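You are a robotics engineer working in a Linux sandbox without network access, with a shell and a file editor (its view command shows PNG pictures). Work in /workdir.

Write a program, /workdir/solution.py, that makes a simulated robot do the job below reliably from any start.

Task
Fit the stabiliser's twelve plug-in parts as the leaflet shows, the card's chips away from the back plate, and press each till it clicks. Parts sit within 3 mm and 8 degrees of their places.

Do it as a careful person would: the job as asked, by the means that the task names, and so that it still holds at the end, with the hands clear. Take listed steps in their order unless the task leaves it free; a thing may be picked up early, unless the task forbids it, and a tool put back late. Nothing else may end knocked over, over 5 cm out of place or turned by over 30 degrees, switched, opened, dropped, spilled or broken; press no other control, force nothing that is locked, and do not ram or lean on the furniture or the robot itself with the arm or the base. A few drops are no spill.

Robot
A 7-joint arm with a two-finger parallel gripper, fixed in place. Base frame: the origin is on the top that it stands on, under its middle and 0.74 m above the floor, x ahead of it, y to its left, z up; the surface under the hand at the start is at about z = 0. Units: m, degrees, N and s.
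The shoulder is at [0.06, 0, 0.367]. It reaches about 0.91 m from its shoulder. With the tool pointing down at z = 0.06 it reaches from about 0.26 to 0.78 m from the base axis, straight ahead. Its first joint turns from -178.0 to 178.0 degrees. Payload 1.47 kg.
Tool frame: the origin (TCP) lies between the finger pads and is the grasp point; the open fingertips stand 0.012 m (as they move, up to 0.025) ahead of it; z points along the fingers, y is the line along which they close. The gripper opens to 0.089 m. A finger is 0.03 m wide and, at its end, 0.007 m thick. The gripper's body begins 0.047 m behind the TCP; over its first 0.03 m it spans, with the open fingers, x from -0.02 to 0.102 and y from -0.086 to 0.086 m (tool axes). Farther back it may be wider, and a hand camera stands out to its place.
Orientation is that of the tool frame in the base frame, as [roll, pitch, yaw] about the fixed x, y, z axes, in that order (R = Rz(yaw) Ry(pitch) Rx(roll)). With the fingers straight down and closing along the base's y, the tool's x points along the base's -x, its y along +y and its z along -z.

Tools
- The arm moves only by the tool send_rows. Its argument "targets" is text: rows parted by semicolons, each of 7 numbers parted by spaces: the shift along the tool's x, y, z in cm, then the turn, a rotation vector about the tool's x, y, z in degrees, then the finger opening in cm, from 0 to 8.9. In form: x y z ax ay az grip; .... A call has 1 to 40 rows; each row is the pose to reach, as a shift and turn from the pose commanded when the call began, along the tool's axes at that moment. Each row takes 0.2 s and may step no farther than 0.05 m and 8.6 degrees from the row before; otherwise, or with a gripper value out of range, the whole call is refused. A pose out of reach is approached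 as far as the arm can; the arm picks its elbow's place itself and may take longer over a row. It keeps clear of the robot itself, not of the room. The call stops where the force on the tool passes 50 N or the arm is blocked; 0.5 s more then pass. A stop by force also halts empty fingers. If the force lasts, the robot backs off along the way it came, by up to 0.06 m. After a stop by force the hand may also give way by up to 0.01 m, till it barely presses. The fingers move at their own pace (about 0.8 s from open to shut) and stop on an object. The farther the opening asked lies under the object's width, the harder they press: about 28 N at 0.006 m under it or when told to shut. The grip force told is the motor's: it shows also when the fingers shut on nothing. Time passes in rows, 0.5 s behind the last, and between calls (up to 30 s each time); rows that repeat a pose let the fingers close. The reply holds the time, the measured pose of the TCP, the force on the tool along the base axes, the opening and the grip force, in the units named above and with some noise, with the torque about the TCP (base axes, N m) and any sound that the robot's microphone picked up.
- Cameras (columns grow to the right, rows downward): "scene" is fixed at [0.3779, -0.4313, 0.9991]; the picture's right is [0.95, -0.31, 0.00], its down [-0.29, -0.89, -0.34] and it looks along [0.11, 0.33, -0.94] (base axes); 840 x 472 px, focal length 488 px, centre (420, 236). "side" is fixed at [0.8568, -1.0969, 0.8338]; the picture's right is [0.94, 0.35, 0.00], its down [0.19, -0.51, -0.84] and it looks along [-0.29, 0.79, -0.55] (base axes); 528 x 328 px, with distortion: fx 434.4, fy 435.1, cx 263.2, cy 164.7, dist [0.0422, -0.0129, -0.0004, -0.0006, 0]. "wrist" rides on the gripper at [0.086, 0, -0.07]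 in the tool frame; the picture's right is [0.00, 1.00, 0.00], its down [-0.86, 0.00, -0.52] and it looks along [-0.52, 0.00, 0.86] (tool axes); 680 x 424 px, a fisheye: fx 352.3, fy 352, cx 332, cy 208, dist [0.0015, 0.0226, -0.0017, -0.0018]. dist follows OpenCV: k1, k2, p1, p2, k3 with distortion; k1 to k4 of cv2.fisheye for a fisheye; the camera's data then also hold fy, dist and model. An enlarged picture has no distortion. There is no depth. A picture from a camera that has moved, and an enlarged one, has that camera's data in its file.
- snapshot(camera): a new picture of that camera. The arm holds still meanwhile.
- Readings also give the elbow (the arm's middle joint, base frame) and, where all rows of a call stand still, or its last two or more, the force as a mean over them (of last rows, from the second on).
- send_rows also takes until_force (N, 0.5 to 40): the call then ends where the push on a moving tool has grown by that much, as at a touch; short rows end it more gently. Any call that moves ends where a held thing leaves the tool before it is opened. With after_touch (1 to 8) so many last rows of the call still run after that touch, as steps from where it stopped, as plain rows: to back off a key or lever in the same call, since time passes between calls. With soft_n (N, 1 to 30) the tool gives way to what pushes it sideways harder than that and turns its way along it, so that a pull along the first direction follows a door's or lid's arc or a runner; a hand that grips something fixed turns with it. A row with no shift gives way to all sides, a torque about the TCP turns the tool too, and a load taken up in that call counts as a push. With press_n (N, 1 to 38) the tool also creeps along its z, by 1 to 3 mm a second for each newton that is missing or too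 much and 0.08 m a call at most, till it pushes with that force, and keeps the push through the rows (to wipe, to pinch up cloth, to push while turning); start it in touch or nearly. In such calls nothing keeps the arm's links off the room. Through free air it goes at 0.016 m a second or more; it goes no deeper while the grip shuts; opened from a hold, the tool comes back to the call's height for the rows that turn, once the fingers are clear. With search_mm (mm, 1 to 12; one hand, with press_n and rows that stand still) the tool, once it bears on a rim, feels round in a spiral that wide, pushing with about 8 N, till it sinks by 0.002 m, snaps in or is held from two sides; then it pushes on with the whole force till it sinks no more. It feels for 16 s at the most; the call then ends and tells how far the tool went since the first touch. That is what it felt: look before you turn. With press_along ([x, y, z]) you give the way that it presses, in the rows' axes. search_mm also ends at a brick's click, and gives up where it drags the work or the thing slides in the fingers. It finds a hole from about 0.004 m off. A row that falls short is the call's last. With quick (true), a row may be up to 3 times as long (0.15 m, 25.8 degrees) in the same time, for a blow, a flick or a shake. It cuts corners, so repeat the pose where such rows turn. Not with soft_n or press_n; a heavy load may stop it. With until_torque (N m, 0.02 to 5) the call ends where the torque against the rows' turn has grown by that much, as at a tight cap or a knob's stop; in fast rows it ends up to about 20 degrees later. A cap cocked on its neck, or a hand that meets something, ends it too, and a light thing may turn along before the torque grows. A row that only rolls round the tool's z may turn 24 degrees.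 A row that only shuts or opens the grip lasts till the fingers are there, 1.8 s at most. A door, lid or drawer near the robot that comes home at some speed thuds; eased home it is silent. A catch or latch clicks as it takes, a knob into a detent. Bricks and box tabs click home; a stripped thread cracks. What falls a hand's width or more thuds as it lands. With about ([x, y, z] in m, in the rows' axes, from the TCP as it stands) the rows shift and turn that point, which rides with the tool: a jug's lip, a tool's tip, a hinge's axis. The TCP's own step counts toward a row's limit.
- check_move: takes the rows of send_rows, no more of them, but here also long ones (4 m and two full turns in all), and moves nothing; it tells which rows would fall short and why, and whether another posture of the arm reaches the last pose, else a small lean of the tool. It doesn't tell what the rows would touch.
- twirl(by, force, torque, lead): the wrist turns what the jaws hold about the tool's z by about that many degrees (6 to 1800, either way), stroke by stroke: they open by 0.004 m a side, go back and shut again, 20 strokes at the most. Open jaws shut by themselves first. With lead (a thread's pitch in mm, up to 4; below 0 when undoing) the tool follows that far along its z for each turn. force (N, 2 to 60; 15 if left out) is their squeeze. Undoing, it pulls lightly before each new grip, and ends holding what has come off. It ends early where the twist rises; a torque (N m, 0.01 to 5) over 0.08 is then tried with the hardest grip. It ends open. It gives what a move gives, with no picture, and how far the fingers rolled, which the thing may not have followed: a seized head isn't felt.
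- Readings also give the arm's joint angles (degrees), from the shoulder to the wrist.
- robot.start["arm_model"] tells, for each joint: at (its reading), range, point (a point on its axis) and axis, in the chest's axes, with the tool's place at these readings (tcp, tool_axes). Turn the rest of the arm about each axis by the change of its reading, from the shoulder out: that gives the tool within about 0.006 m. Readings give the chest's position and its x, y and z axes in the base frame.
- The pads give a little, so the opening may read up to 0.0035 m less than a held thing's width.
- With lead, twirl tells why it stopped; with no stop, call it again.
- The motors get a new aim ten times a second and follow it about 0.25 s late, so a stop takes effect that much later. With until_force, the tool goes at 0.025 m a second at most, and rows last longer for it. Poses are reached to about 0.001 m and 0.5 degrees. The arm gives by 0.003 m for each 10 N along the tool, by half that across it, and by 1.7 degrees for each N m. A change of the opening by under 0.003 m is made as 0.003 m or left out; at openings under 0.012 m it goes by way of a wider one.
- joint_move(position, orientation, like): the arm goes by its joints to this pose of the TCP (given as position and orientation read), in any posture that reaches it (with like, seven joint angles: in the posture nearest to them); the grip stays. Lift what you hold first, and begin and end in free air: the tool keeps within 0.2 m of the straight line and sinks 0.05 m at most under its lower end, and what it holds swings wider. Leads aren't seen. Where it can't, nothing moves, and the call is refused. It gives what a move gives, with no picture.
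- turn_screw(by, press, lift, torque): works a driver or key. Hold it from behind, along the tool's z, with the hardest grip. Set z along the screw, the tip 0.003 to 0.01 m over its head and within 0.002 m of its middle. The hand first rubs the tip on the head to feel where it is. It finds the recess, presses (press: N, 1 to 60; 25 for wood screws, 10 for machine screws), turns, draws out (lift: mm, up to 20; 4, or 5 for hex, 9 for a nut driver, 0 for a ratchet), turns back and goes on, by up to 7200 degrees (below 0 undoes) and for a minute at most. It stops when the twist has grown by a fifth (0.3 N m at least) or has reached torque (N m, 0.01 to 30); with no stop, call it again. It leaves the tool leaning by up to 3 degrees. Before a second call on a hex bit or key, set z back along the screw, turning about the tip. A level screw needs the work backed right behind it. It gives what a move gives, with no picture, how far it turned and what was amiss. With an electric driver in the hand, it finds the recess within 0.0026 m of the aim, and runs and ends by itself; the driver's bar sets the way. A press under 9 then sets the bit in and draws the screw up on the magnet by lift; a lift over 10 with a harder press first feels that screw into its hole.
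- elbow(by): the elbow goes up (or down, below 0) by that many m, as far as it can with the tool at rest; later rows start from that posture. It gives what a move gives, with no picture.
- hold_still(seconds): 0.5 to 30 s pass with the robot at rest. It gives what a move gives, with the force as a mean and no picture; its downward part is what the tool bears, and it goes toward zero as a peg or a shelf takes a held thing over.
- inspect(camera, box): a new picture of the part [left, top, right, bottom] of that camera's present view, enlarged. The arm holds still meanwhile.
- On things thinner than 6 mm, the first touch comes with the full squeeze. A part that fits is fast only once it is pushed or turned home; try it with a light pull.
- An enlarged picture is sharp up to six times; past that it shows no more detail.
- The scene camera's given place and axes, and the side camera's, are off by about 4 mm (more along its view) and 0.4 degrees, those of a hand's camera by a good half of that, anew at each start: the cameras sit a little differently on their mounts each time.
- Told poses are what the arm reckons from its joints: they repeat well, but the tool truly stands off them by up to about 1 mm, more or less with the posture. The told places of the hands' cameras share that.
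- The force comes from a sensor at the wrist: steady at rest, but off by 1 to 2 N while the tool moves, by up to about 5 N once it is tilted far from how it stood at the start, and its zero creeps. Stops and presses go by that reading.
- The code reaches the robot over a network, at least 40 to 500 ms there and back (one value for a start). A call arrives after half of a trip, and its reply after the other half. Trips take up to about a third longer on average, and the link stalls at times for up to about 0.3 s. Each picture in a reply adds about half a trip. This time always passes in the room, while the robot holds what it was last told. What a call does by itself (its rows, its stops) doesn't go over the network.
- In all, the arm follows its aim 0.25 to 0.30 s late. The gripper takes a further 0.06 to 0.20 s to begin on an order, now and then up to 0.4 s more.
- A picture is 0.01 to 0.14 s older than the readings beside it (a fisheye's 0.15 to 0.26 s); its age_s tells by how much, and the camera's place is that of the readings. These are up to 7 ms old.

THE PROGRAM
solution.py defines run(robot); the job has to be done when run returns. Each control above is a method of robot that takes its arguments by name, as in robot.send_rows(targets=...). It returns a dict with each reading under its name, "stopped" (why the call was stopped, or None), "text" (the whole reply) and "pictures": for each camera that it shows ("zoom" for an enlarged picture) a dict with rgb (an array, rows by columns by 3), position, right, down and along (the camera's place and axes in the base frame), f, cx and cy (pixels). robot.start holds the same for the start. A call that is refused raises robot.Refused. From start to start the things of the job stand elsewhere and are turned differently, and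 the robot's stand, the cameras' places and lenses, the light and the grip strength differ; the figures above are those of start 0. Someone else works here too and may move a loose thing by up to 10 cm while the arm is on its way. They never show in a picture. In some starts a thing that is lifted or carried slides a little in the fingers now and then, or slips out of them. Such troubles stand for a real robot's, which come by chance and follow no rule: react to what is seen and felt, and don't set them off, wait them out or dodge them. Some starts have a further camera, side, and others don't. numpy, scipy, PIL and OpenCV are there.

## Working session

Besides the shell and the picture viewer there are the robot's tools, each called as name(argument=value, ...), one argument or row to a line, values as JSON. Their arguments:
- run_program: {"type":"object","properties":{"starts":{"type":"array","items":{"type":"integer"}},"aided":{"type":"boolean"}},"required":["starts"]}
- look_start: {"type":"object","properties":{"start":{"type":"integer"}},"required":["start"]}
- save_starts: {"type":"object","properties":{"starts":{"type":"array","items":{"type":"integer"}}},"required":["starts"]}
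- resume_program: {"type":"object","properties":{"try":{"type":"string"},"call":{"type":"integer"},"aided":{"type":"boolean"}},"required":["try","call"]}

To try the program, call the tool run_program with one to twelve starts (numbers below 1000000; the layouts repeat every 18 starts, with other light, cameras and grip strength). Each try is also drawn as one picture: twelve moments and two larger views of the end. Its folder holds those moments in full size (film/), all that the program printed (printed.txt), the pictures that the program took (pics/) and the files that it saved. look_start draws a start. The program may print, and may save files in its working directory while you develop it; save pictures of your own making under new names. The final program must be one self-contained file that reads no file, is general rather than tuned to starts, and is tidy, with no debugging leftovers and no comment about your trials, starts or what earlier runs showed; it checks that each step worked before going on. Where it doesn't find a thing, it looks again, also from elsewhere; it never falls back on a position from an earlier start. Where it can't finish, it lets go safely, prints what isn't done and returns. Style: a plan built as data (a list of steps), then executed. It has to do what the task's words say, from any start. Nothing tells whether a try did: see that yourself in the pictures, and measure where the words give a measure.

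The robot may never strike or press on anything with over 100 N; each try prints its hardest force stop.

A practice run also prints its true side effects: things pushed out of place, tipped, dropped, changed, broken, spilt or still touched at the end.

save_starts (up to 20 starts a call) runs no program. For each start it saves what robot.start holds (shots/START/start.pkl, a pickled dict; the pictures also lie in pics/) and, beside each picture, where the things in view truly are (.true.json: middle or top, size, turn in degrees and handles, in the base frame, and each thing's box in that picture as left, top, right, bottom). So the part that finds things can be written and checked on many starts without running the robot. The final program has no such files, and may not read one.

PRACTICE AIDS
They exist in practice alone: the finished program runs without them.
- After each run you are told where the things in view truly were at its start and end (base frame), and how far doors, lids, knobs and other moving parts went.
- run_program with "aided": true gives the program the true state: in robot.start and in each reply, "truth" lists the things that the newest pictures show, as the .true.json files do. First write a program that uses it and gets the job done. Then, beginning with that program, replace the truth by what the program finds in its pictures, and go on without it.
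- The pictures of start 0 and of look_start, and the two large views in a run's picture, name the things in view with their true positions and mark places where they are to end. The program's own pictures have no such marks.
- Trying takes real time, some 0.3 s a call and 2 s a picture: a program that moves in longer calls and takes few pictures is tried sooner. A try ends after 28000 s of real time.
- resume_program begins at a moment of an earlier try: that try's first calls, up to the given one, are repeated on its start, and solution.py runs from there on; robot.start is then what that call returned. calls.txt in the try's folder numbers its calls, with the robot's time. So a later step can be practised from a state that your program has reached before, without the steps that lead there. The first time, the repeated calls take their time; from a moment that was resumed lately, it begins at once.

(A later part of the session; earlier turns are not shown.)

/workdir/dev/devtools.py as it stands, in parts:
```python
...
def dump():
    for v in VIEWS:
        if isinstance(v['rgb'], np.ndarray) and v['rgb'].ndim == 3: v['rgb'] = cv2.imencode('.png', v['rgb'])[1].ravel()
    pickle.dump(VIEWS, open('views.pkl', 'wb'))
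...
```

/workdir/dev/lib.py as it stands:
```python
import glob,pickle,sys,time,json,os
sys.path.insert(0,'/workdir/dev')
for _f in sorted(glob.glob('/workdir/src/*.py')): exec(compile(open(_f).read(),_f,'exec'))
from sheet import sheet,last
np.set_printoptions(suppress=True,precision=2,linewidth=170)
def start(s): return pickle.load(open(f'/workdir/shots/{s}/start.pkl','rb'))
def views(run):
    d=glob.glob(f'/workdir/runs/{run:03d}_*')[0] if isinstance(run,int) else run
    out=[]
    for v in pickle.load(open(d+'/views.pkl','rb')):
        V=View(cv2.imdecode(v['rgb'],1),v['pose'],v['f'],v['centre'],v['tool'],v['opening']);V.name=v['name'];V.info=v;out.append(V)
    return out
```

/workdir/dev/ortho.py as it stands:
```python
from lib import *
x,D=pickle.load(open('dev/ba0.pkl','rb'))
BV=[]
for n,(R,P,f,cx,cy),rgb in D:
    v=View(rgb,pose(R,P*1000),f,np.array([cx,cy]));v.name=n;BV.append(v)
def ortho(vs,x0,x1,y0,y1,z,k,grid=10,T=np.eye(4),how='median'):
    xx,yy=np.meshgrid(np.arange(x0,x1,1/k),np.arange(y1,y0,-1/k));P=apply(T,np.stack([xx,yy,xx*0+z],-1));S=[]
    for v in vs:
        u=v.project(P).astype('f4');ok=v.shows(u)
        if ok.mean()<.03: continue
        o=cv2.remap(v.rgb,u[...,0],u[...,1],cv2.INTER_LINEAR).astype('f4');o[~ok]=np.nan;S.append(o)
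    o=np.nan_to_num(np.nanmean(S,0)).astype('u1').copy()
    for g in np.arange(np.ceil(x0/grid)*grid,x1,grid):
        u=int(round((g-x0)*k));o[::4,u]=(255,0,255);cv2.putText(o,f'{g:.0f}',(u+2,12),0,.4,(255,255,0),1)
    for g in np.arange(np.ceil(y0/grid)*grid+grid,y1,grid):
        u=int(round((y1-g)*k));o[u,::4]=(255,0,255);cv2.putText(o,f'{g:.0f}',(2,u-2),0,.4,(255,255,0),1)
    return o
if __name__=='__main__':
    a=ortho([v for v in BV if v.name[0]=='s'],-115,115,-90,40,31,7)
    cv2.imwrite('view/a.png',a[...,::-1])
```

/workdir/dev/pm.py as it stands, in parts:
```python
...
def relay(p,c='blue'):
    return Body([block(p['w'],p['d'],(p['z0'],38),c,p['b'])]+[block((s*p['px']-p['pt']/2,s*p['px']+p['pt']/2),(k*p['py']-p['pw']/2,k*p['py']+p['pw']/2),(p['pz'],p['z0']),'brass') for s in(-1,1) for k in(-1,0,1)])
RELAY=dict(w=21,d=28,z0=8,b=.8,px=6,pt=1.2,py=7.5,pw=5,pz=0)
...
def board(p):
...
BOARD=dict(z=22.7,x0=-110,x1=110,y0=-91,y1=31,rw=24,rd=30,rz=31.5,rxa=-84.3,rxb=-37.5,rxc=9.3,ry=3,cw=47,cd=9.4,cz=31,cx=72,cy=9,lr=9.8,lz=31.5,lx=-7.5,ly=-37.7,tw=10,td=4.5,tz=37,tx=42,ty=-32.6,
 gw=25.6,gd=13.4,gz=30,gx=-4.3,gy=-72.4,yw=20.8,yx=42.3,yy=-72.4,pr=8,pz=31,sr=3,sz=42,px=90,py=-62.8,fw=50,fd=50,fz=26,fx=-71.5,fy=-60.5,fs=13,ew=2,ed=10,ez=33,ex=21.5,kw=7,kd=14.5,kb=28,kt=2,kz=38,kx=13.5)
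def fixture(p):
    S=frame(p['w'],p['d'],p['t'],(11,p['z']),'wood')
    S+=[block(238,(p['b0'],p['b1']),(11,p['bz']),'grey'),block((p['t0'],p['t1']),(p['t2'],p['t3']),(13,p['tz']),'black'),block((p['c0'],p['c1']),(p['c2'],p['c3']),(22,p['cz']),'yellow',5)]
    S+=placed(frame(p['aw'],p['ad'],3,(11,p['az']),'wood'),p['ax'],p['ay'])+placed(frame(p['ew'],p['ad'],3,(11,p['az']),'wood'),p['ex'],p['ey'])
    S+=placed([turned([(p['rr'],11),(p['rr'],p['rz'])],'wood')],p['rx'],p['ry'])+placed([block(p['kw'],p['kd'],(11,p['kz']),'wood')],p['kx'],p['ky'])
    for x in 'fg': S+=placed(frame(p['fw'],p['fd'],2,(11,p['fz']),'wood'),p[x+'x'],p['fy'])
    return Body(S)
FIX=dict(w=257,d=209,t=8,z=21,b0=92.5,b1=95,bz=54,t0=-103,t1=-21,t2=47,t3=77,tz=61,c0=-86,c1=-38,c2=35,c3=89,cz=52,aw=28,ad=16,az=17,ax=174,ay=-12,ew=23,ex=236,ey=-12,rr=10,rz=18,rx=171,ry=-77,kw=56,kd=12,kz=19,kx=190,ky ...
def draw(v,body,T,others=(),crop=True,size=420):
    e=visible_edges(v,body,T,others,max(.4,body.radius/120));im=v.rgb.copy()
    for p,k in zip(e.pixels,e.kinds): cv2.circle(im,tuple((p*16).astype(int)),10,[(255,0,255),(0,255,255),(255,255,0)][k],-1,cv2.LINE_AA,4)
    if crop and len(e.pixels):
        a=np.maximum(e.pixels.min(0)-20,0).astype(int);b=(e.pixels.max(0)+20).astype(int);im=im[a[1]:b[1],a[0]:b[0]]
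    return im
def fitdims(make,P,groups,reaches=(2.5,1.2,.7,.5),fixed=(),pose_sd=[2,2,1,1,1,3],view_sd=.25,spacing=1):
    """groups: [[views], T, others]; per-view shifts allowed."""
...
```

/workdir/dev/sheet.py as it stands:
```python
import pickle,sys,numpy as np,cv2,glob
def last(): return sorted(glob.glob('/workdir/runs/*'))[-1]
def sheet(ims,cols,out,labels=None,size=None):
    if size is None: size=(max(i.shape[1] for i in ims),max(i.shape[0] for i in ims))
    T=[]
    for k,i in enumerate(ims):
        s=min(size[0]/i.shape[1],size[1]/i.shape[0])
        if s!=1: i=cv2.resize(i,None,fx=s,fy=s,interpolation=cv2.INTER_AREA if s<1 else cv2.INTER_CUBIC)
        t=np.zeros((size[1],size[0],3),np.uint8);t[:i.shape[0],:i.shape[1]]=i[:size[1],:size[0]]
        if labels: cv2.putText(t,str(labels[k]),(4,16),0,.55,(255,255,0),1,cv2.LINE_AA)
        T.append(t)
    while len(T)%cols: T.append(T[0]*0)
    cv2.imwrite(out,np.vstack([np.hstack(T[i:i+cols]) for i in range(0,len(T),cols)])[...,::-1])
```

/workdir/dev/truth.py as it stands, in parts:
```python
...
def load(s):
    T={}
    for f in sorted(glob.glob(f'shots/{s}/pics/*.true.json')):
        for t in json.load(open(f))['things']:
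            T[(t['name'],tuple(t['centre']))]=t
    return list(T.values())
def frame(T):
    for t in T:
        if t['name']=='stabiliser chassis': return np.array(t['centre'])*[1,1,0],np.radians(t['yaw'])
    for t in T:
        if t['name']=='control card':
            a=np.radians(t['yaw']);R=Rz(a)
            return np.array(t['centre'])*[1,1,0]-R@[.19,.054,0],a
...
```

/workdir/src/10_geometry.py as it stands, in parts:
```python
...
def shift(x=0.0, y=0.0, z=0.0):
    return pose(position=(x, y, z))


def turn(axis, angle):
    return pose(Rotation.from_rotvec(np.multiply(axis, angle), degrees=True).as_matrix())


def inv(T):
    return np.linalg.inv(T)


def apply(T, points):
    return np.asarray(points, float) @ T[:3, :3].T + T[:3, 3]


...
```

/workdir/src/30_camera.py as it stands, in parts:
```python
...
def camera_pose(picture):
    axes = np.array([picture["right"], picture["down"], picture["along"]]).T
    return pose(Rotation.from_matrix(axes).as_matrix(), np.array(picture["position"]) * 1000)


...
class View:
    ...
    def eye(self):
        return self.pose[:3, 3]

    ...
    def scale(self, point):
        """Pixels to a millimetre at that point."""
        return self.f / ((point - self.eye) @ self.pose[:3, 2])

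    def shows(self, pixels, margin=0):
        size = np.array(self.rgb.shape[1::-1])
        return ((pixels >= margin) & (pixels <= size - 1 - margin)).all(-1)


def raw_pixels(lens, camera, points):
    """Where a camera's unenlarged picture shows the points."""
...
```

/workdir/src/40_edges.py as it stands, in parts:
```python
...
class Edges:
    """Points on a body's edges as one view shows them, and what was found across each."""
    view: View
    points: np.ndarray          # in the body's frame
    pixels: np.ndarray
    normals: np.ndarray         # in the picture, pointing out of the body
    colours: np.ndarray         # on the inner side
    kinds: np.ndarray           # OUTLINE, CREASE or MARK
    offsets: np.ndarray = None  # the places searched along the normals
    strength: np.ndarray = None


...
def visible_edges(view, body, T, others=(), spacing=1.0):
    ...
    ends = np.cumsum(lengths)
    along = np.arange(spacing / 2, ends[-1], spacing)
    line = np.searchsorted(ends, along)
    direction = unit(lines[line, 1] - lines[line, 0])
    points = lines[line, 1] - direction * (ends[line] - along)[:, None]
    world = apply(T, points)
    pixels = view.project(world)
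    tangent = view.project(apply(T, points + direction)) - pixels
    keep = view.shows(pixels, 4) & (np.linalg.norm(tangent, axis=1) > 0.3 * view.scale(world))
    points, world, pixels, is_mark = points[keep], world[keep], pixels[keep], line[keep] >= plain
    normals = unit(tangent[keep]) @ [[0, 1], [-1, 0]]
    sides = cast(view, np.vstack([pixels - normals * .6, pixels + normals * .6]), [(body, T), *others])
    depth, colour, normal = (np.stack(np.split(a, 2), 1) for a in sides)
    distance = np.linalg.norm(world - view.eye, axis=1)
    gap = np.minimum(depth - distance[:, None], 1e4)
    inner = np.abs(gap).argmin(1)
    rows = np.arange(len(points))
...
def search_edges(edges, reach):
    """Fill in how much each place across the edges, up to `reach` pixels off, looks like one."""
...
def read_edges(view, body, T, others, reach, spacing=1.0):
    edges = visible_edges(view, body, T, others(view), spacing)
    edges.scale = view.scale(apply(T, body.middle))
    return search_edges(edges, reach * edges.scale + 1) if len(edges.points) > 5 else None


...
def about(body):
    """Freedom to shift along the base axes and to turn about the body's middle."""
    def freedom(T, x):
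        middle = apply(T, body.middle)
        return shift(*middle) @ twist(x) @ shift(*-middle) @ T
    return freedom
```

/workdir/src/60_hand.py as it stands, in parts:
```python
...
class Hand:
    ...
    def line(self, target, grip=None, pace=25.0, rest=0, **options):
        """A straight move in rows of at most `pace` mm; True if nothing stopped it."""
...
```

View /workdir/view/a.png

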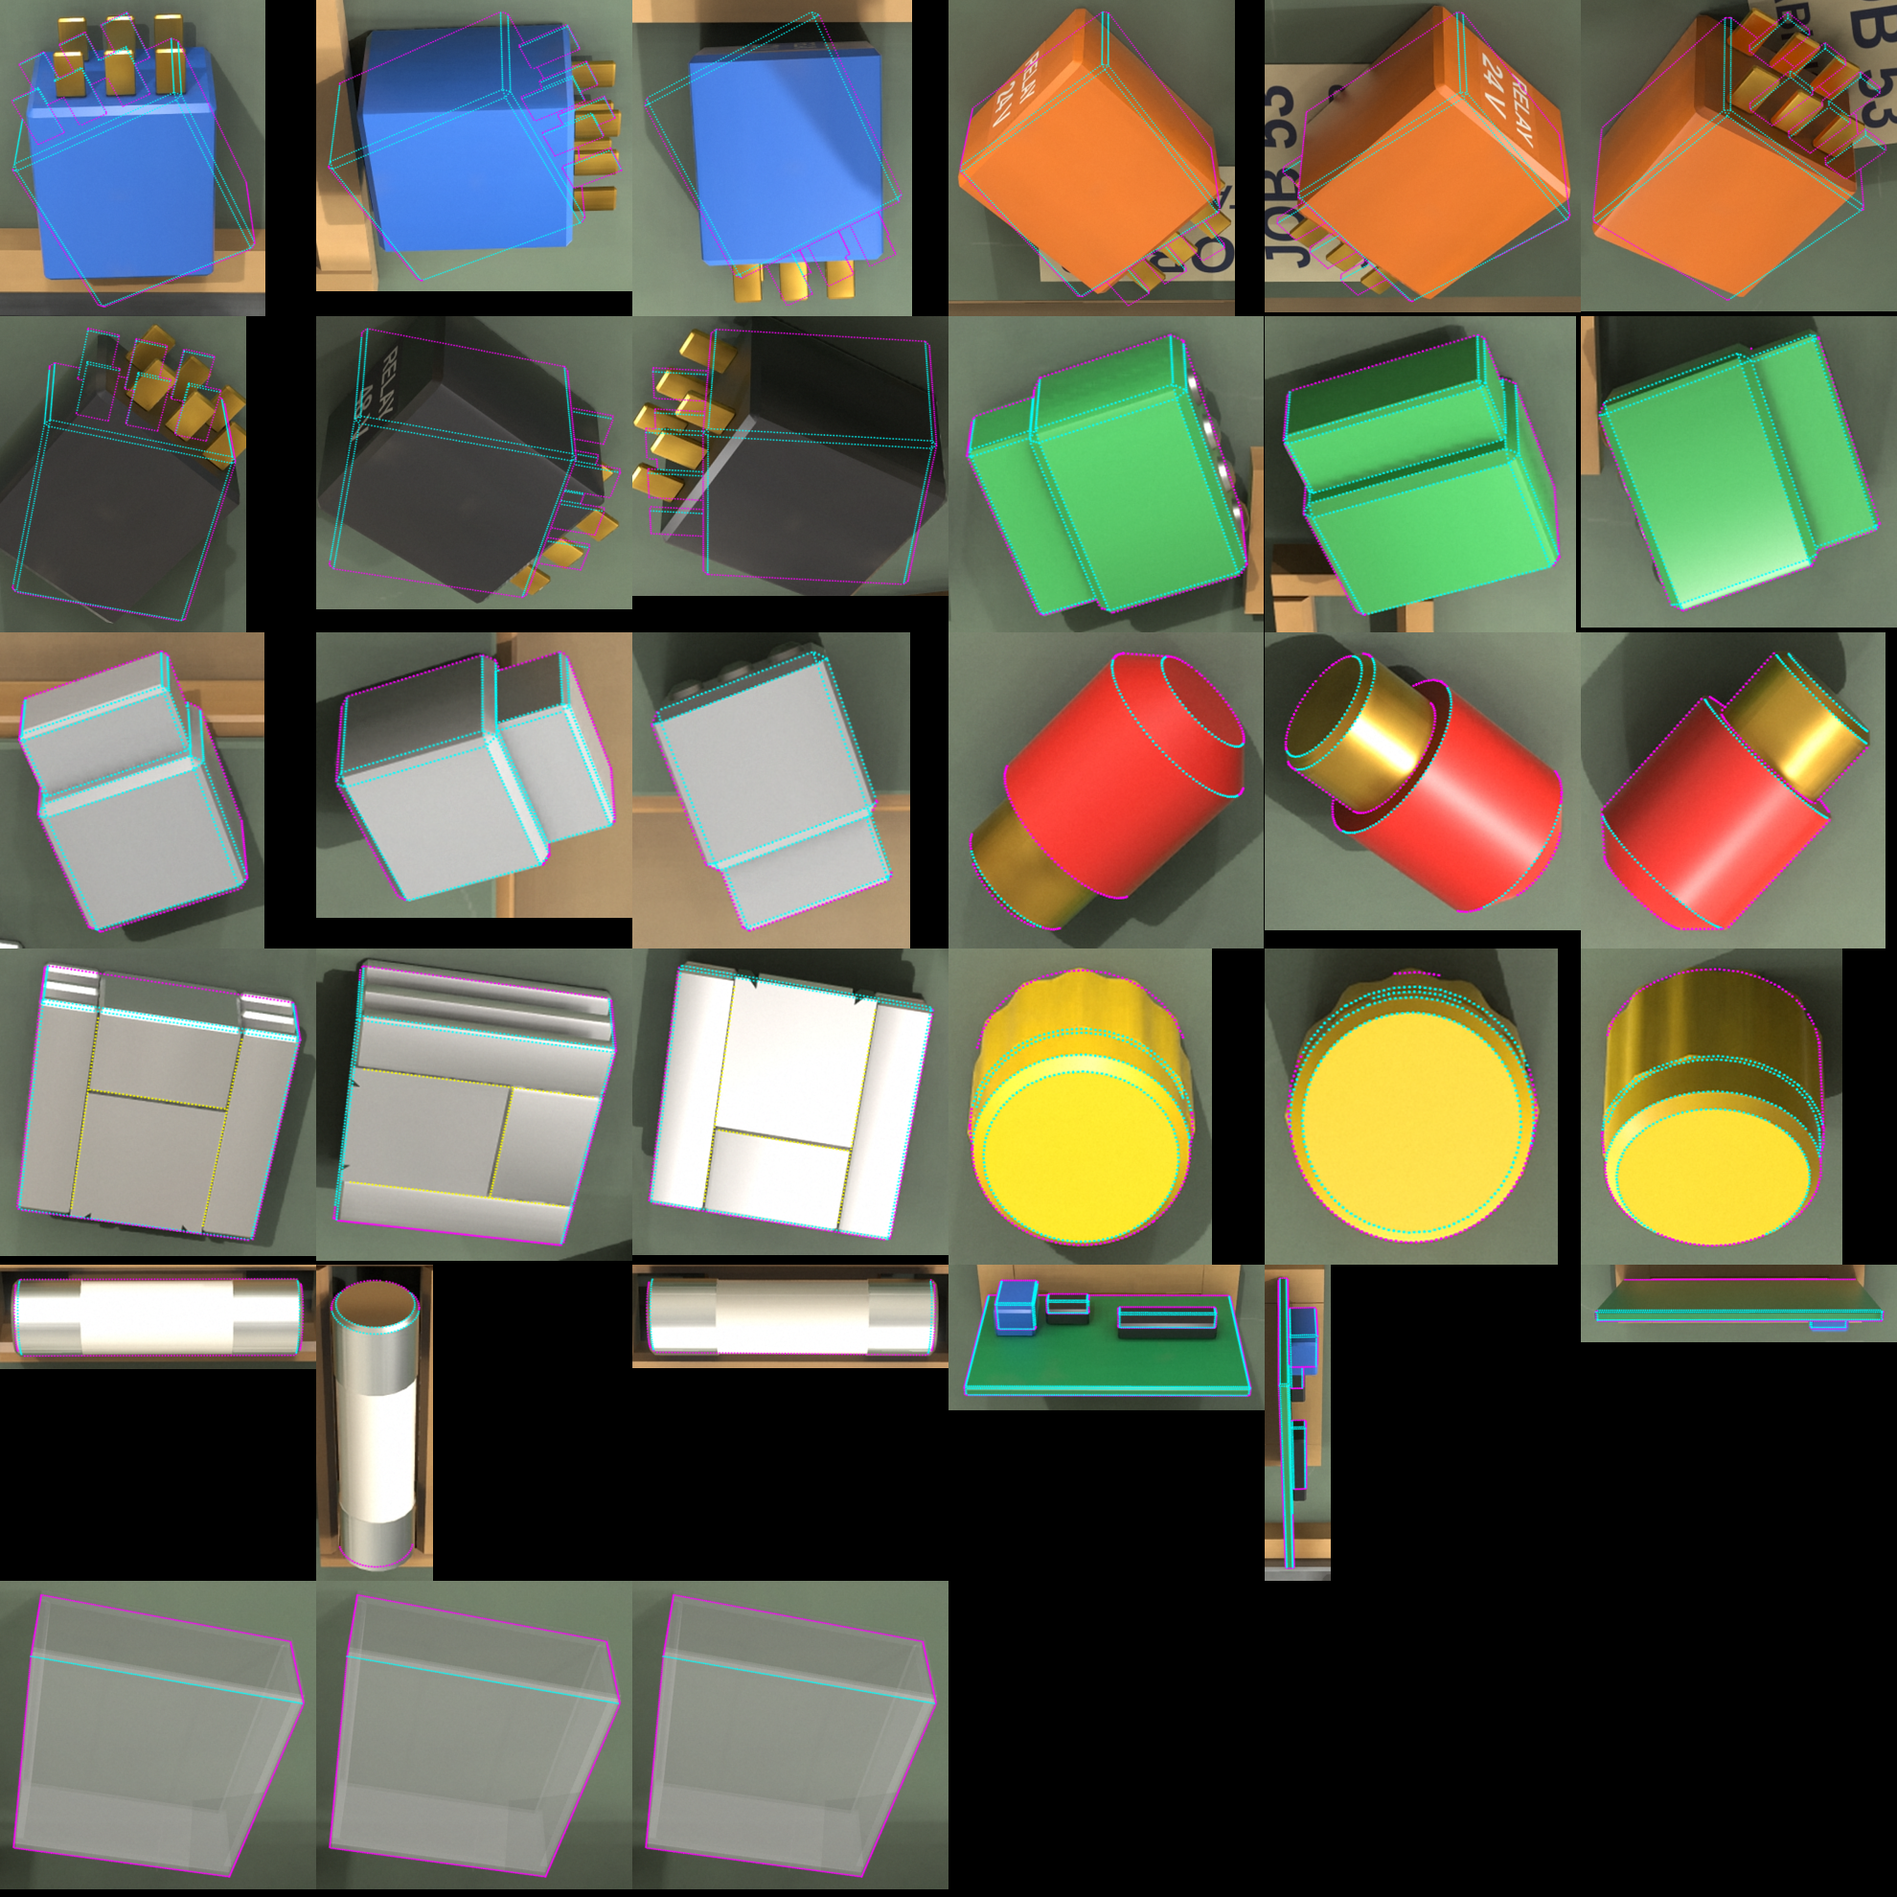

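```bash
cd /workdir && cat > dev/f4.py <<'EOF'
from pm import *
from o2 import V,BV
import pickle
out=pickle.load(open('dev/parts.pkl','rb'));ims=[]
for n in ['blue relay','orange relay','black relay']:
    vs=[v for v in V if v.name.startswith(n)];t=vs[0].info['truth']
    mk=lambda p:relay(p,n.split()[0]);B=mk(RELAY);T0=out[n][1];c=apply(T0,B.middle);best=None
    for a in range(-40,41,8):
        T=shift(*c)@turn(Z,a)@shift(*-c)@T0
        T,s,_=fit(vs,B,T,lambda v:[],about(B),[2,2,1,1,1,4],(3,1.5))
        if best is None or s>best[0]: best=s,T
    g=[[vs,best[1],[]]];print(n,best[0])
    Q,VS=fitdims(mk,RELAY,g,reaches=(1.5,1,.7,.5),spacing=.7);B=mk(Q);T=g[0][1];out[n]=Q,T
    w=apply(T,B.points);print('   low',w[:,2].min().round(2),'axis',T[:3,2],'mid',apply(T,B.middle),t['centre'])
    for v in vs[:2]: ims.append(draw(v,B,shift(*VS[id(v)])@T))
pickle.dump(out,open('dev/parts.pkl','wb'))
vs=[v for v in BV if v.name[0]=='s'][::2]
BOARD.update(z=22.7,x0=-109,x1=109.7,y0=-90.5,y1=30.8,rz=32.6,sz=43,fz=26.6,ex=20.9,ew=3,ez=35.6,kx=13.9,kb=30.1,fx=-71.25,fy=-60.7)
P,VS=fitdims(board,BOARD,[[vs,np.eye(4),[]]],pose_sd=[.01]*6,view_sd=.02,spacing=1.5,reaches=(2.5,2,1.2,.7,.5))
B=board(P);pick=[v for v in BV if v.name in('s0_-90_30','s0_20_-25','s2_-60_-25','s3_100_-15','s4_150_10','s5_-90_30')]
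ims+=[draw(v,B,np.eye(4),crop=False) for v in pick]
C=shift(390,322,-.4)
vs=[v for v in V if v.name[0]=='n' and v.name[1]!='4' or v.name.startswith(('pcb','cartr','control'))]
FIX2={k:v for k,v in FIX.items()}
g=[[vs,C,[(B,shift(390,322,0))]]]
F,VS=fitdims(fixture,FIX2,g,pose_sd=[.3,.3,.01,.01,.01,.01],view_sd=.2,spacing=1.5,reaches=(4,3,2,1.2,.7));print(g[0][1])
FB=fixture(F);pick=[v for v in V if v.name in('n0_-90','n1_0','n2_0','n2_-90','n3_170','pcb_-90_30')]
ims+=[draw(v,FB,g[0][1],crop=False) for v in pick]
sheet(ims,4,'view/a.png',size=(490,400))
EOF
time python3 dev/f4.py
```

```text
blue relay 0.6998871052361141
{'w': 21.46, 'd': 27.75, 'z0': 7.11, 'b': 1.01, 'px': 5.95, 'pt': 0.76, 'py': 7.36, 'pw': 4.32, 'pz': 0.2}
   low 10.38 axis [-0.04  1.   -0.  ] mid [302.48 193.03  21.15] [0.302, 0.194, 0.022]
orange relay 0.7361687629611555
{'w': 21.11, 'd': 27.93, 'z0': 7.1, 'b': 1.02, 'px': 5.98, 'pt': 0.73, 'py': 7.37, 'pw': 4.27, 'pz': 0.21}
   low 10.39 axis [ 0.72 -0.7   0.  ] mid [100.59 422.9   20.96] [0.1, 0.424, 0.022]
black relay 0.5508856736273221
{'w': 20.99, 'd': 27.8, 'z0': 7.16, 'b': 1.0, 'px': 5.96, 'pt': 0.67, 'py': 7.36, 'pw': 4.33, 'pz': 0.25}
   low 10.54 axis [0.65 0.76 0.  ] mid [213.53 397.68  21.06] [0.213, 0.398, 0.022]
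{'z': 22.71, 'x0': -108.98, 'x1': 109.72, 'y0': -90.49, 'y1': 30.77, 'rw': 23.88, 'rd': 29.55, 'rz': 32.62, 'rxa': -84.19, 'rxb': -37.42, 'rxc': 9.31, 'ry': 3.0, 'cw': 47.29, 'cd': 9.52, 'cz': 30.73, 'cx': 72.01, 'cy': 8.96, 'lr': 9.97, 'lz': 30.6, 'lx': -7.57, 'ly': -37.81, 'tw': 10.11, 'td': 4.76, 'tz': 38.06, 'tx': 42.19, 'ty': -32.8, 'gw': 25.58, 'gd': 13.27, 'gz': 29.67, 'gx': -4.64, 'gy': -72.55, 'yw': 20.74, 'yx': 42.42, 'yy': -72.44, 'pr': 8.0, 'pz': 31.0, 'sr': 3.0, 'sz': 43.0, 'px': 90.0, 'py': -62.8, 'fw': 49.16, 'fd': 49.21, 'fz': 26.62, 'fx': -71.25, 'fy': -60.7, 'fs': 12.93, 'ew': 3.03, 'ed': 9.96, 'ez': 35.58, 'ex': 20.87, 'kw': 6.96, 'kd': 14.82, 'kb': 30.11, 'kt': 2.01, 'kz': 38.15, 'kx': 13.92}Traceback (most recent call last):
  File "/workdir/dev/f4.py", line 26, in <module>
    F,VS=fitdims(fixture,FIX2,g,pose_sd=[.3,.3,.01,.01,.01,.01],view_sd=.2,spacing=1.5,reaches=(4,3,2,1.2,.7));print(g[0][1])
         ~~~~~~~^^^^^^^^^^^^^^^^^^^^^^^^^^^^^^^^^^^^^^^^^^^^^^^^^^^^^^^^^^^^^^^^^^^^^^^^^^^^^^^^^^^^^^^^^^^^^^
  File "/workdir/dev/pm.py", line 62, in fitdims
    e=read_edges(v,B,shift(*VS[id(v)])@g[1],lambda v:g[2],reach,spacing)
  File "/workdir/src/40_edges.py", line 138, in read_edges
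    return search_edges(edges, reach * edges.scale + 1) if len(edges.points) > 5 else None
           ~~~~~~~~~~~~^^^^^^^^^^^^^^^^^^^^^^^^^^^^^^^^
  File "/workdir/src/40_edges.py", line 83, in search_edges
    profile = profile + cv2.remap(edges.view.rgb, at[..., 0], at[..., 1], cv2.INTER_LINEAR,
                        ~~~~~~~~~^^^^^^^^^^^^^^^^^^^^^^^^^^^^^^^^^^^^^^^^^^^^^^^^^^^^^^^^^^
                                  borderMode=cv2.BORDER_REPLICATE) / 5
                                  ^^^^^^^^^^^^^^^^^^^^^^^^^^^^^^^^
cv2.error: OpenCV(4.12.0) /io/opencv/modules/imgproc/src/imgwarp.cpp:1703: error: (-215:Assertion failed) !_map1.empty() in function 'remap'


real	0m20.619s
user	0m28.775s
sys	0m0.643s
```

View /workdir/view/a.png

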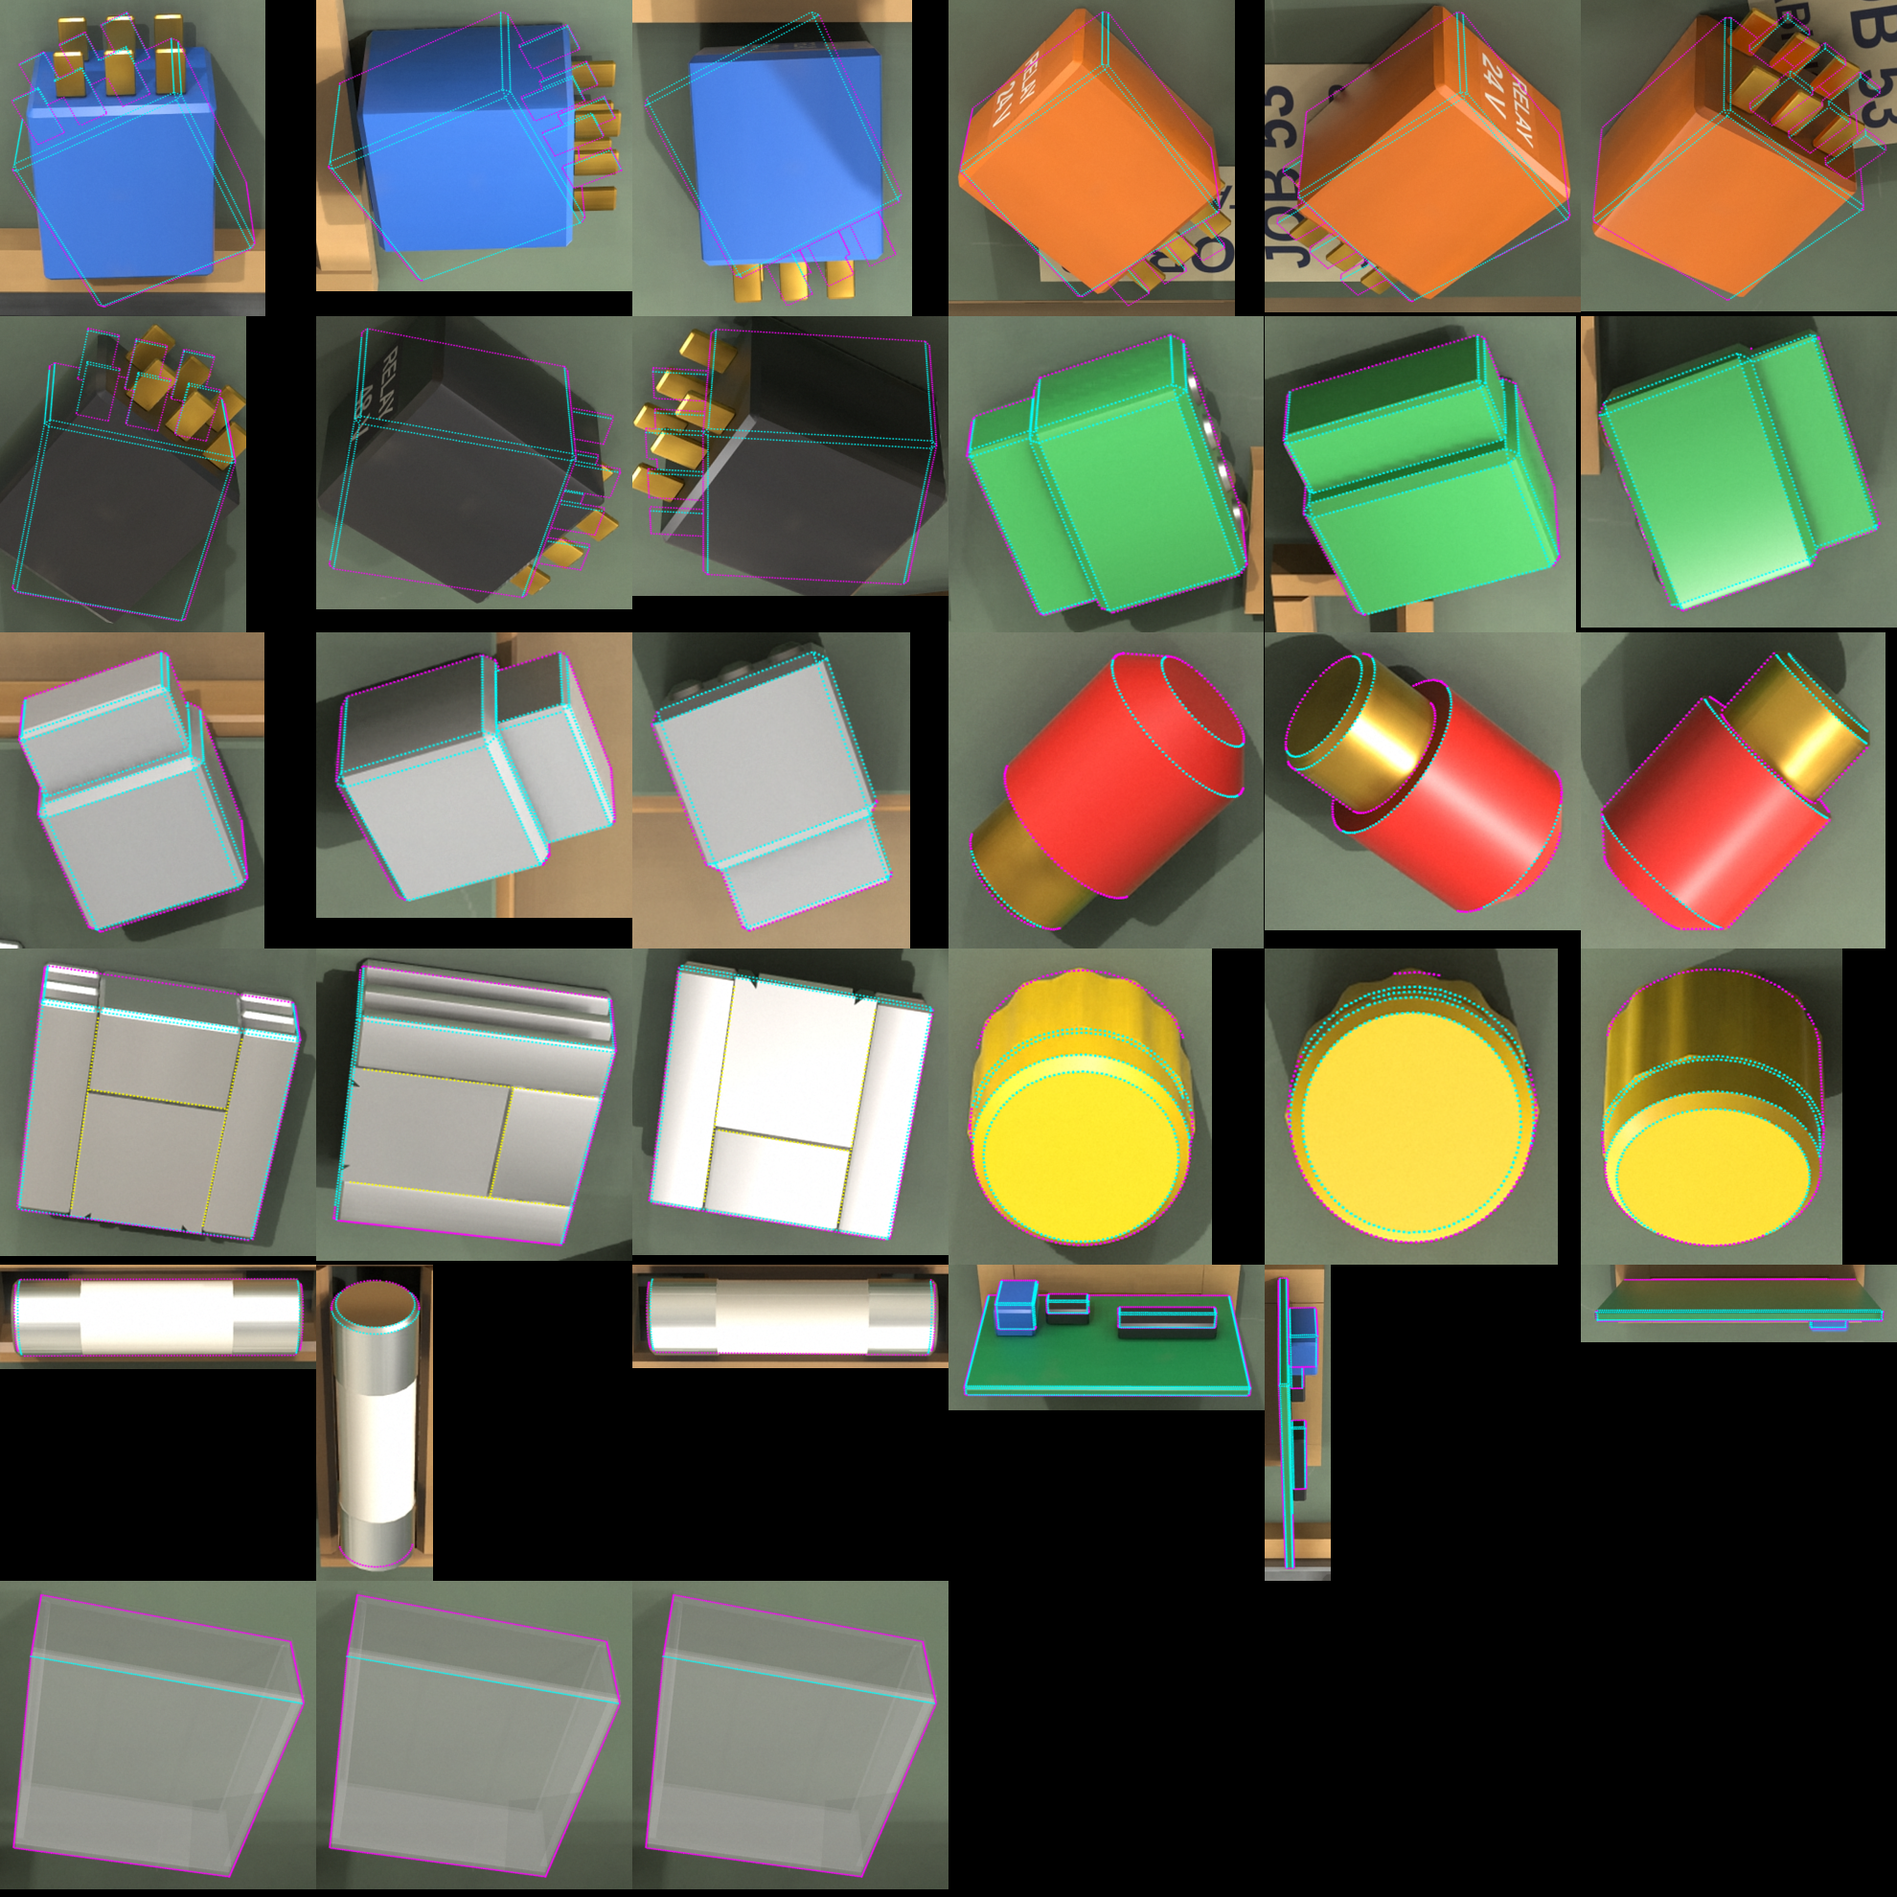

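```bash
cd /workdir && python3 - <<'EOF'
s=open('src/40_edges.py').read()
s=s.replace('''    edges.scale = view.scale(apply(T, body.middle))
    return search_edges(edges, reach * edges.scale + 1) if len(edges.points) > 5 else None
''','''    if len(edges.points) < 6:
        return None
    edges.scale = np.median(view.scale(apply(T, edges.points)))
    return search_edges(edges, reach * edges.scale + 1)
''').replace("    offsets: np.ndarray = None ","    scale: float = 1.0\n    offsets: np.ndarray = None ")
s=s.replace("keep = view.shows(pixels, 4) &","keep = view.shows(pixels, 4) & (view.scale(world) > 0) &")
open('src/40_edges.py','w').write(s)
s=open('dev/f4.py').read()
s=s.replace("vs=[v for v in BV if v.name[0]=='s'][::2]","vs=[v for v in BV if v.name[0]=='s']").replace("for n in ['blue relay','orange relay','black relay']:","for n in []:")
s=s.replace("sheet(ims,4,'view/a.png',size=(490,400))","sheet(ims,4,'view/a.png',size=(490,440))")
open('dev/f4.py','w').write(s)
EOF
rm view/a.png; time python3 dev/f4.py
```

```text
{'z': 22.73, 'x0': -108.97, 'x1': 109.72, 'y0': -90.47, 'y1': 30.77, 'rw': 23.88, 'rd': 29.54, 'rz': 32.62, 'rxa': -84.19, 'rxb': -37.43, 'rxc': 9.31, 'ry': 3.01, 'cw': 47.29, 'cd': 9.52, 'cz': 30.73, 'cx': 72.02, 'cy': 8.95, 'lr': 9.97, 'lz': 30.58, 'lx': -7.57, 'ly': -37.81, 'tw': 10.13, 'td': 4.68, 'tz': 38.06, 'tx': 42.16, 'ty': -32.83, 'gw': 25.29, 'gd': 13.47, 'gz': 29.68, 'gx': -4.33, 'gy': -72.63, 'yw': 20.72, 'yx': 42.17, 'yy': -72.65, 'pr': 8.03, 'pz': 31.68, 'sr': 2.94, 'sz': 43.51, 'px': 89.93, 'py': -62.69, 'fw': 49.16, 'fd': 49.22, 'fz': 26.63, 'fx': -71.25, 'fy': -60.69, 'fs': 12.93, 'ew': 3.01, 'ed': 9.96, 'ez': 35.59, 'ex': 20.88, 'kw': 6.95, 'kd': 14.81, 'kb': 30.13, 'kt': 2.02, 'kz': 38.16, 'kx': 13.92}
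{'w': 260.59, 'd': 210.68, 't': 9.25, 'z': 17.91, 'b0': 91.66, 'b1': 94.77, 'bz': 56.32, 't0': -103.53, 't1': -19.96, 't2': 47.84, 't3': 77.78, 'tz': 60.28, 'c0': -86.06, 'c1': -38.79, 'c2': 36.91, 'c3': 91.72, 'cz': 50.33, 'aw': 24.6, 'ad': 17.65, 'az': 16.01, 'ax': 176.88, 'ay': -11.95, 'ew': 21.84, 'ex': 239.85, 'ey': -11.92, 'rr': 11.06, 'rz': 15.9, 'rx': 174.61, 'ry': -76.78, 'kw': 56.89, 'kd': 15.28, 'kz': 18.56, 'kx': 189.58, 'ky': 56.29, 'fw': 48.92, 'fd': 15.83, 'fz': 21.0, 'fx': -184.73, 'gx': -254.61, 'fy': -31.92}
[[  1.    -0.    -0.   390.31]
 [  0.     1.    -0.   321.2 ]
 [  0.     0.     1.    -0.41]
 [  0.     0.     0.     1.  ]]
real	0m36.194s
user	0m58.193s
sys	0m0.742s
```

View /workdir/view/a.png

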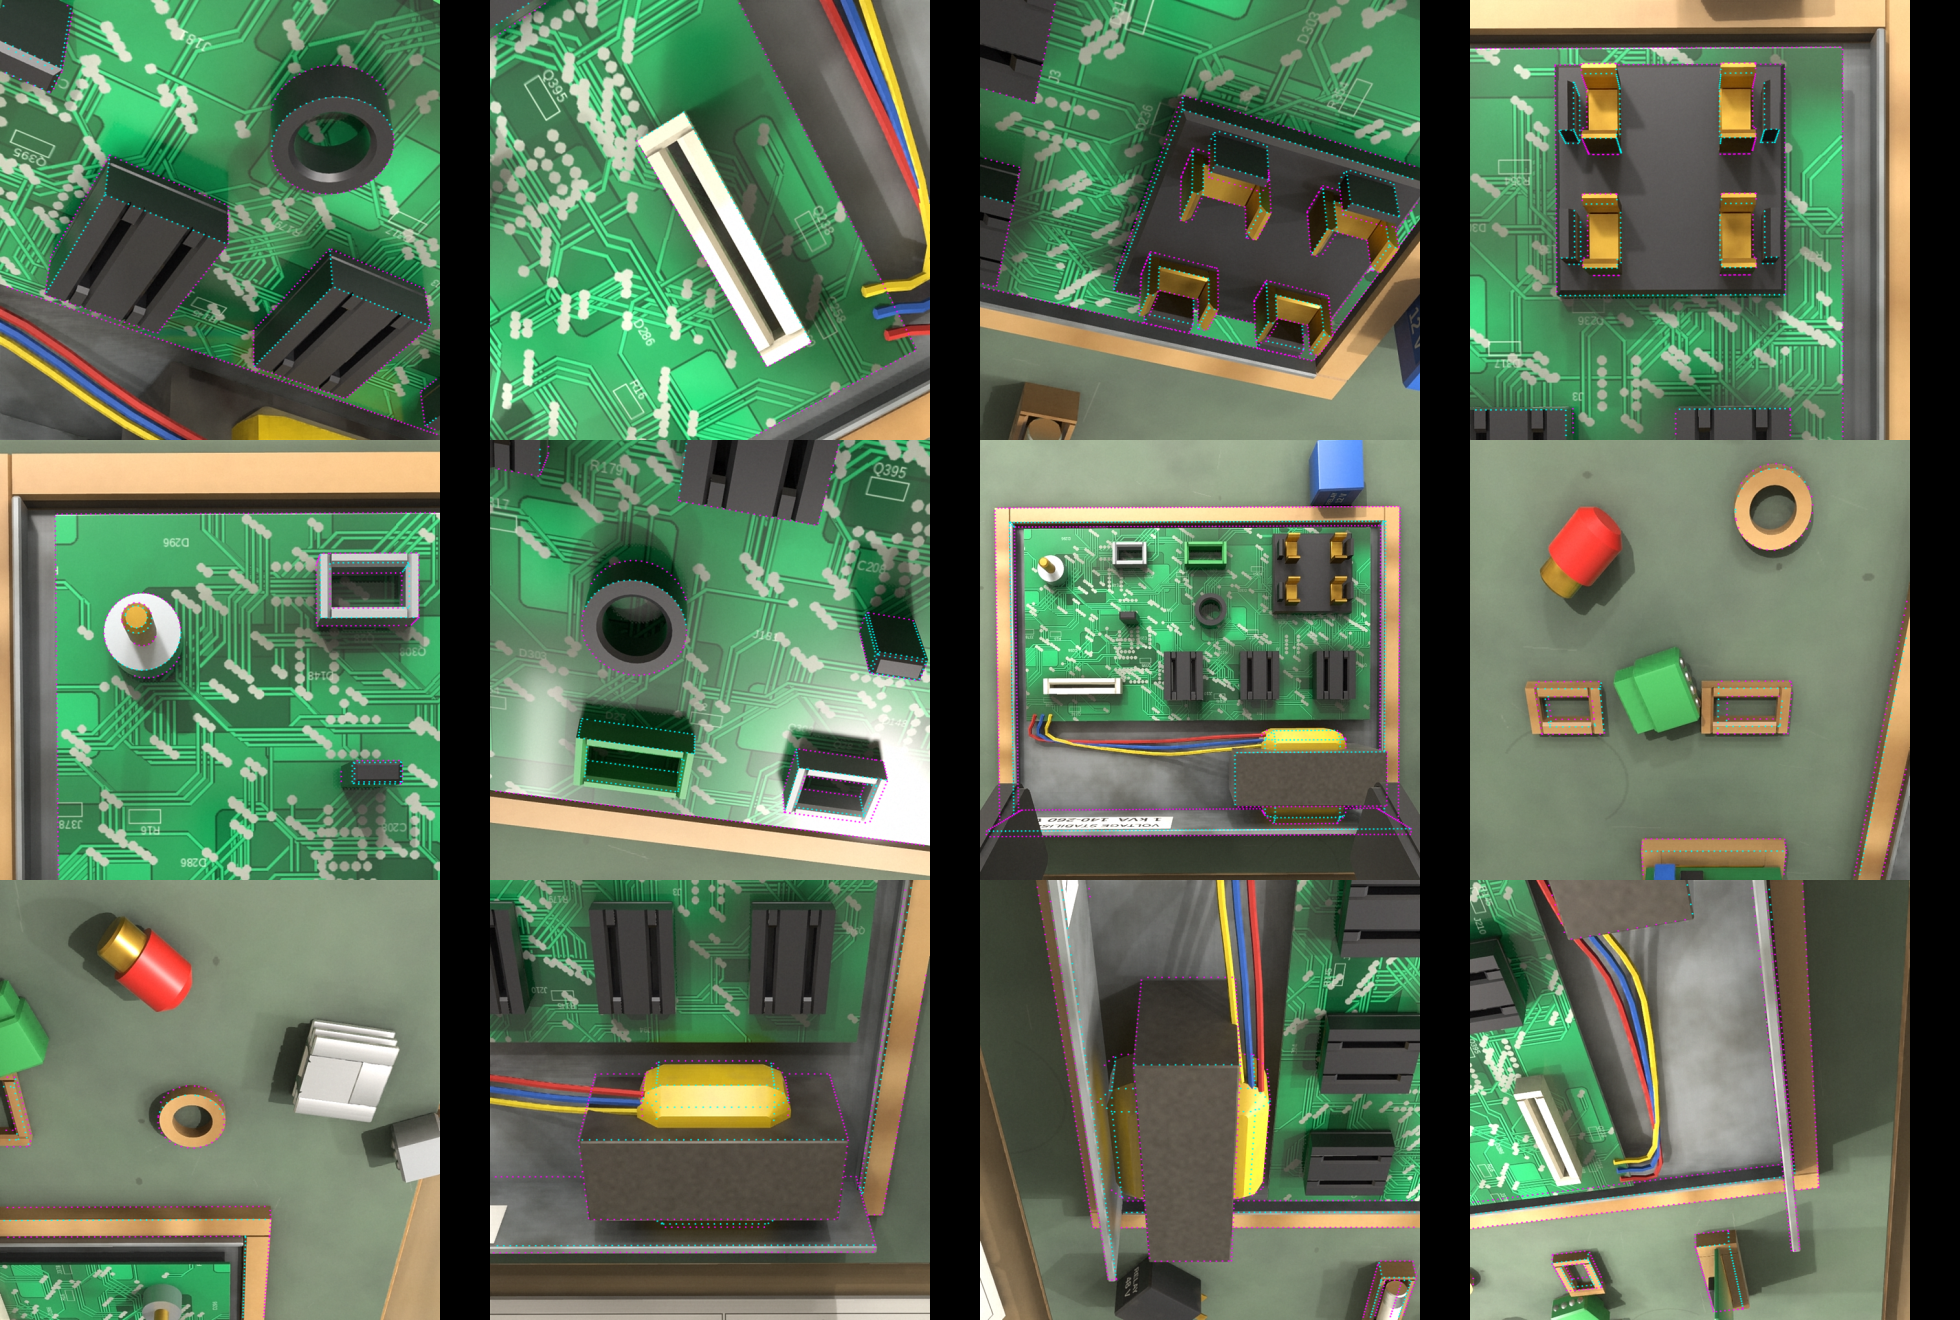

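```bash
cd /workdir && cat > dev/o4.py <<'EOF'
from lib import *
import truth
ims=[];lab=[]
for s in range(18):
    S=start(s);c,a=truth.frame(truth.load(s));C=shift(*c*1000)@turn(Z,np.degrees(a))
    p=S['pictures']['scene'];cam=camera_pose(p)
    xx,yy=np.meshgrid(np.arange(-750,750,3.2),np.arange(450,-700,-3.2));P=apply(C,np.stack([xx,yy,xx*0],-1))
    u=raw_pixels(p,cam,P).astype('f4');o=cv2.remap(p['rgb'],u[...,0],u[...,1],1)
    px=lambda q:(int((q[0]+750)/3.2),int((450-q[1])/3.2))
    b=apply(inv(C),[0,0,0]);cv2.circle(o,px(b),int(330/3.2),(255,0,0),1);cv2.circle(o,px(b),int(650/3.2),(255,0,0),1);cv2.line(o,px(b),px(apply(inv(C),[150,0,0])),(255,0,0),2)
    e=apply(inv(C),cam[:3,3]);cv2.circle(o,px(e),5,(0,255,255),-1);cv2.circle(o,px(apply(inv(C),np.array(S['position'])*1000)),5,(255,0,255),-1);cv2.circle(o,px((-30,-270)),4,(0,0,255),-1)
    print(s,'cam',e.round(),'f',round(p['f']),p['rgb'].shape,p.get('dist'),p.get('model'),'tcp',S['position'],list(S['pictures']))
    ims.append(o);lab.append(s)
sheet(ims,4,'view/a.png',lab)
EOF
python3 dev/o4.py
```

```text
0 cam [ 132. -360.  999.] f 488 (472, 840, 3) None None tcp [0.3867, 0.1703, 0.3194] ['scene', 'wrist', 'side']
1 cam [  84. -289. 1009.] f 490 (472, 840, 3) None None tcp [0.4583, -0.0658, 0.359] ['scene', 'wrist', 'side']
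2 cam [ 162. -422. 1361.] f 648 (472, 840, 3) None None tcp [0.1791, 0.3852, 0.3196] ['scene', 'wrist', 'side']
3 cam [ -58. -323.  958.] f 530 (472, 840, 3) None None tcp [0.4011, 0.3531, 0.3422] ['scene', 'wrist', 'side']
4 cam [  40. -275. 1018.] f 499 (472, 840, 3) None None tcp [0.4489, -0.113, 0.3296] ['scene', 'wrist', 'side']
5 cam [ -40. -446. 1000.] f 524 (472, 840, 3) None None tcp [0.1705, 0.4656, 0.3137] ['scene', 'wrist', 'side']
6 cam [ 104. -240. 1008.] f 555 (472, 840, 3) None None tcp [0.2626, -0.4493, 0.3058] ['scene', 'wrist', 'side']
7 cam [-215. -396. 1327.] f 648 (472, 840, 3) None None tcp [0.4592, -0.0566, 0.2853] ['scene', 'wrist', 'side']
8 cam [ 181. -282.  989.] f 514 (472, 840, 3) None None tcp [0.4613, 0.0344, 0.3042] ['scene', 'wrist', 'side']
9 cam [ 247. -498. 1301.] f 648 (472, 840, 3) None None tcp [0.4426, -0.1355, 0.3301] ['scene', 'wrist', 'side']
10 cam [ 245. -243. 1009.] f 509 (472, 840, 3) None None tcp [0.3189, 0.2506, 0.2803] ['scene', 'wrist', 'side']
11 cam [ -53. -253. 1018.] f 608 (472, 840, 3) None None tcp [0.4786, 0.2371, 0.2845] ['scene', 'wrist', 'side']
12 cam [ 192. -259. 1034.] f 455 (472, 840, 3) None None tcp [0.2495, 0.4672, 0.3212] ['scene', 'wrist', 'side']
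13 cam [  54. -282. 1015.] f 495 (472, 840, 3) None None tcp [0.2731, 0.3301, 0.333] ['scene', 'wrist', 'side']
14 cam [  -4. -303.  985.] f 648 (472, 840, 3) None None tcp [0.3896, 0.3651, 0.3641] ['scene', 'wrist', 'side']
15 cam [ 119. -246.  998.] f 601 (472, 840, 3) None None tcp [0.4595, -0.0567, 0.2857] ['scene', 'wrist', 'side']
16 cam [  96. -226.  985.] f 488 (472, 840, 3) None None tcp [0.4626, -0.0031, 0.3005] ['scene', 'wrist', 'side']
17 cam [144. 165. 976.] f 554 (472, 840, 3) None None tcp [0.2678, 0.2669, 0.2814] ['scene', 'wrist', 'side']
```

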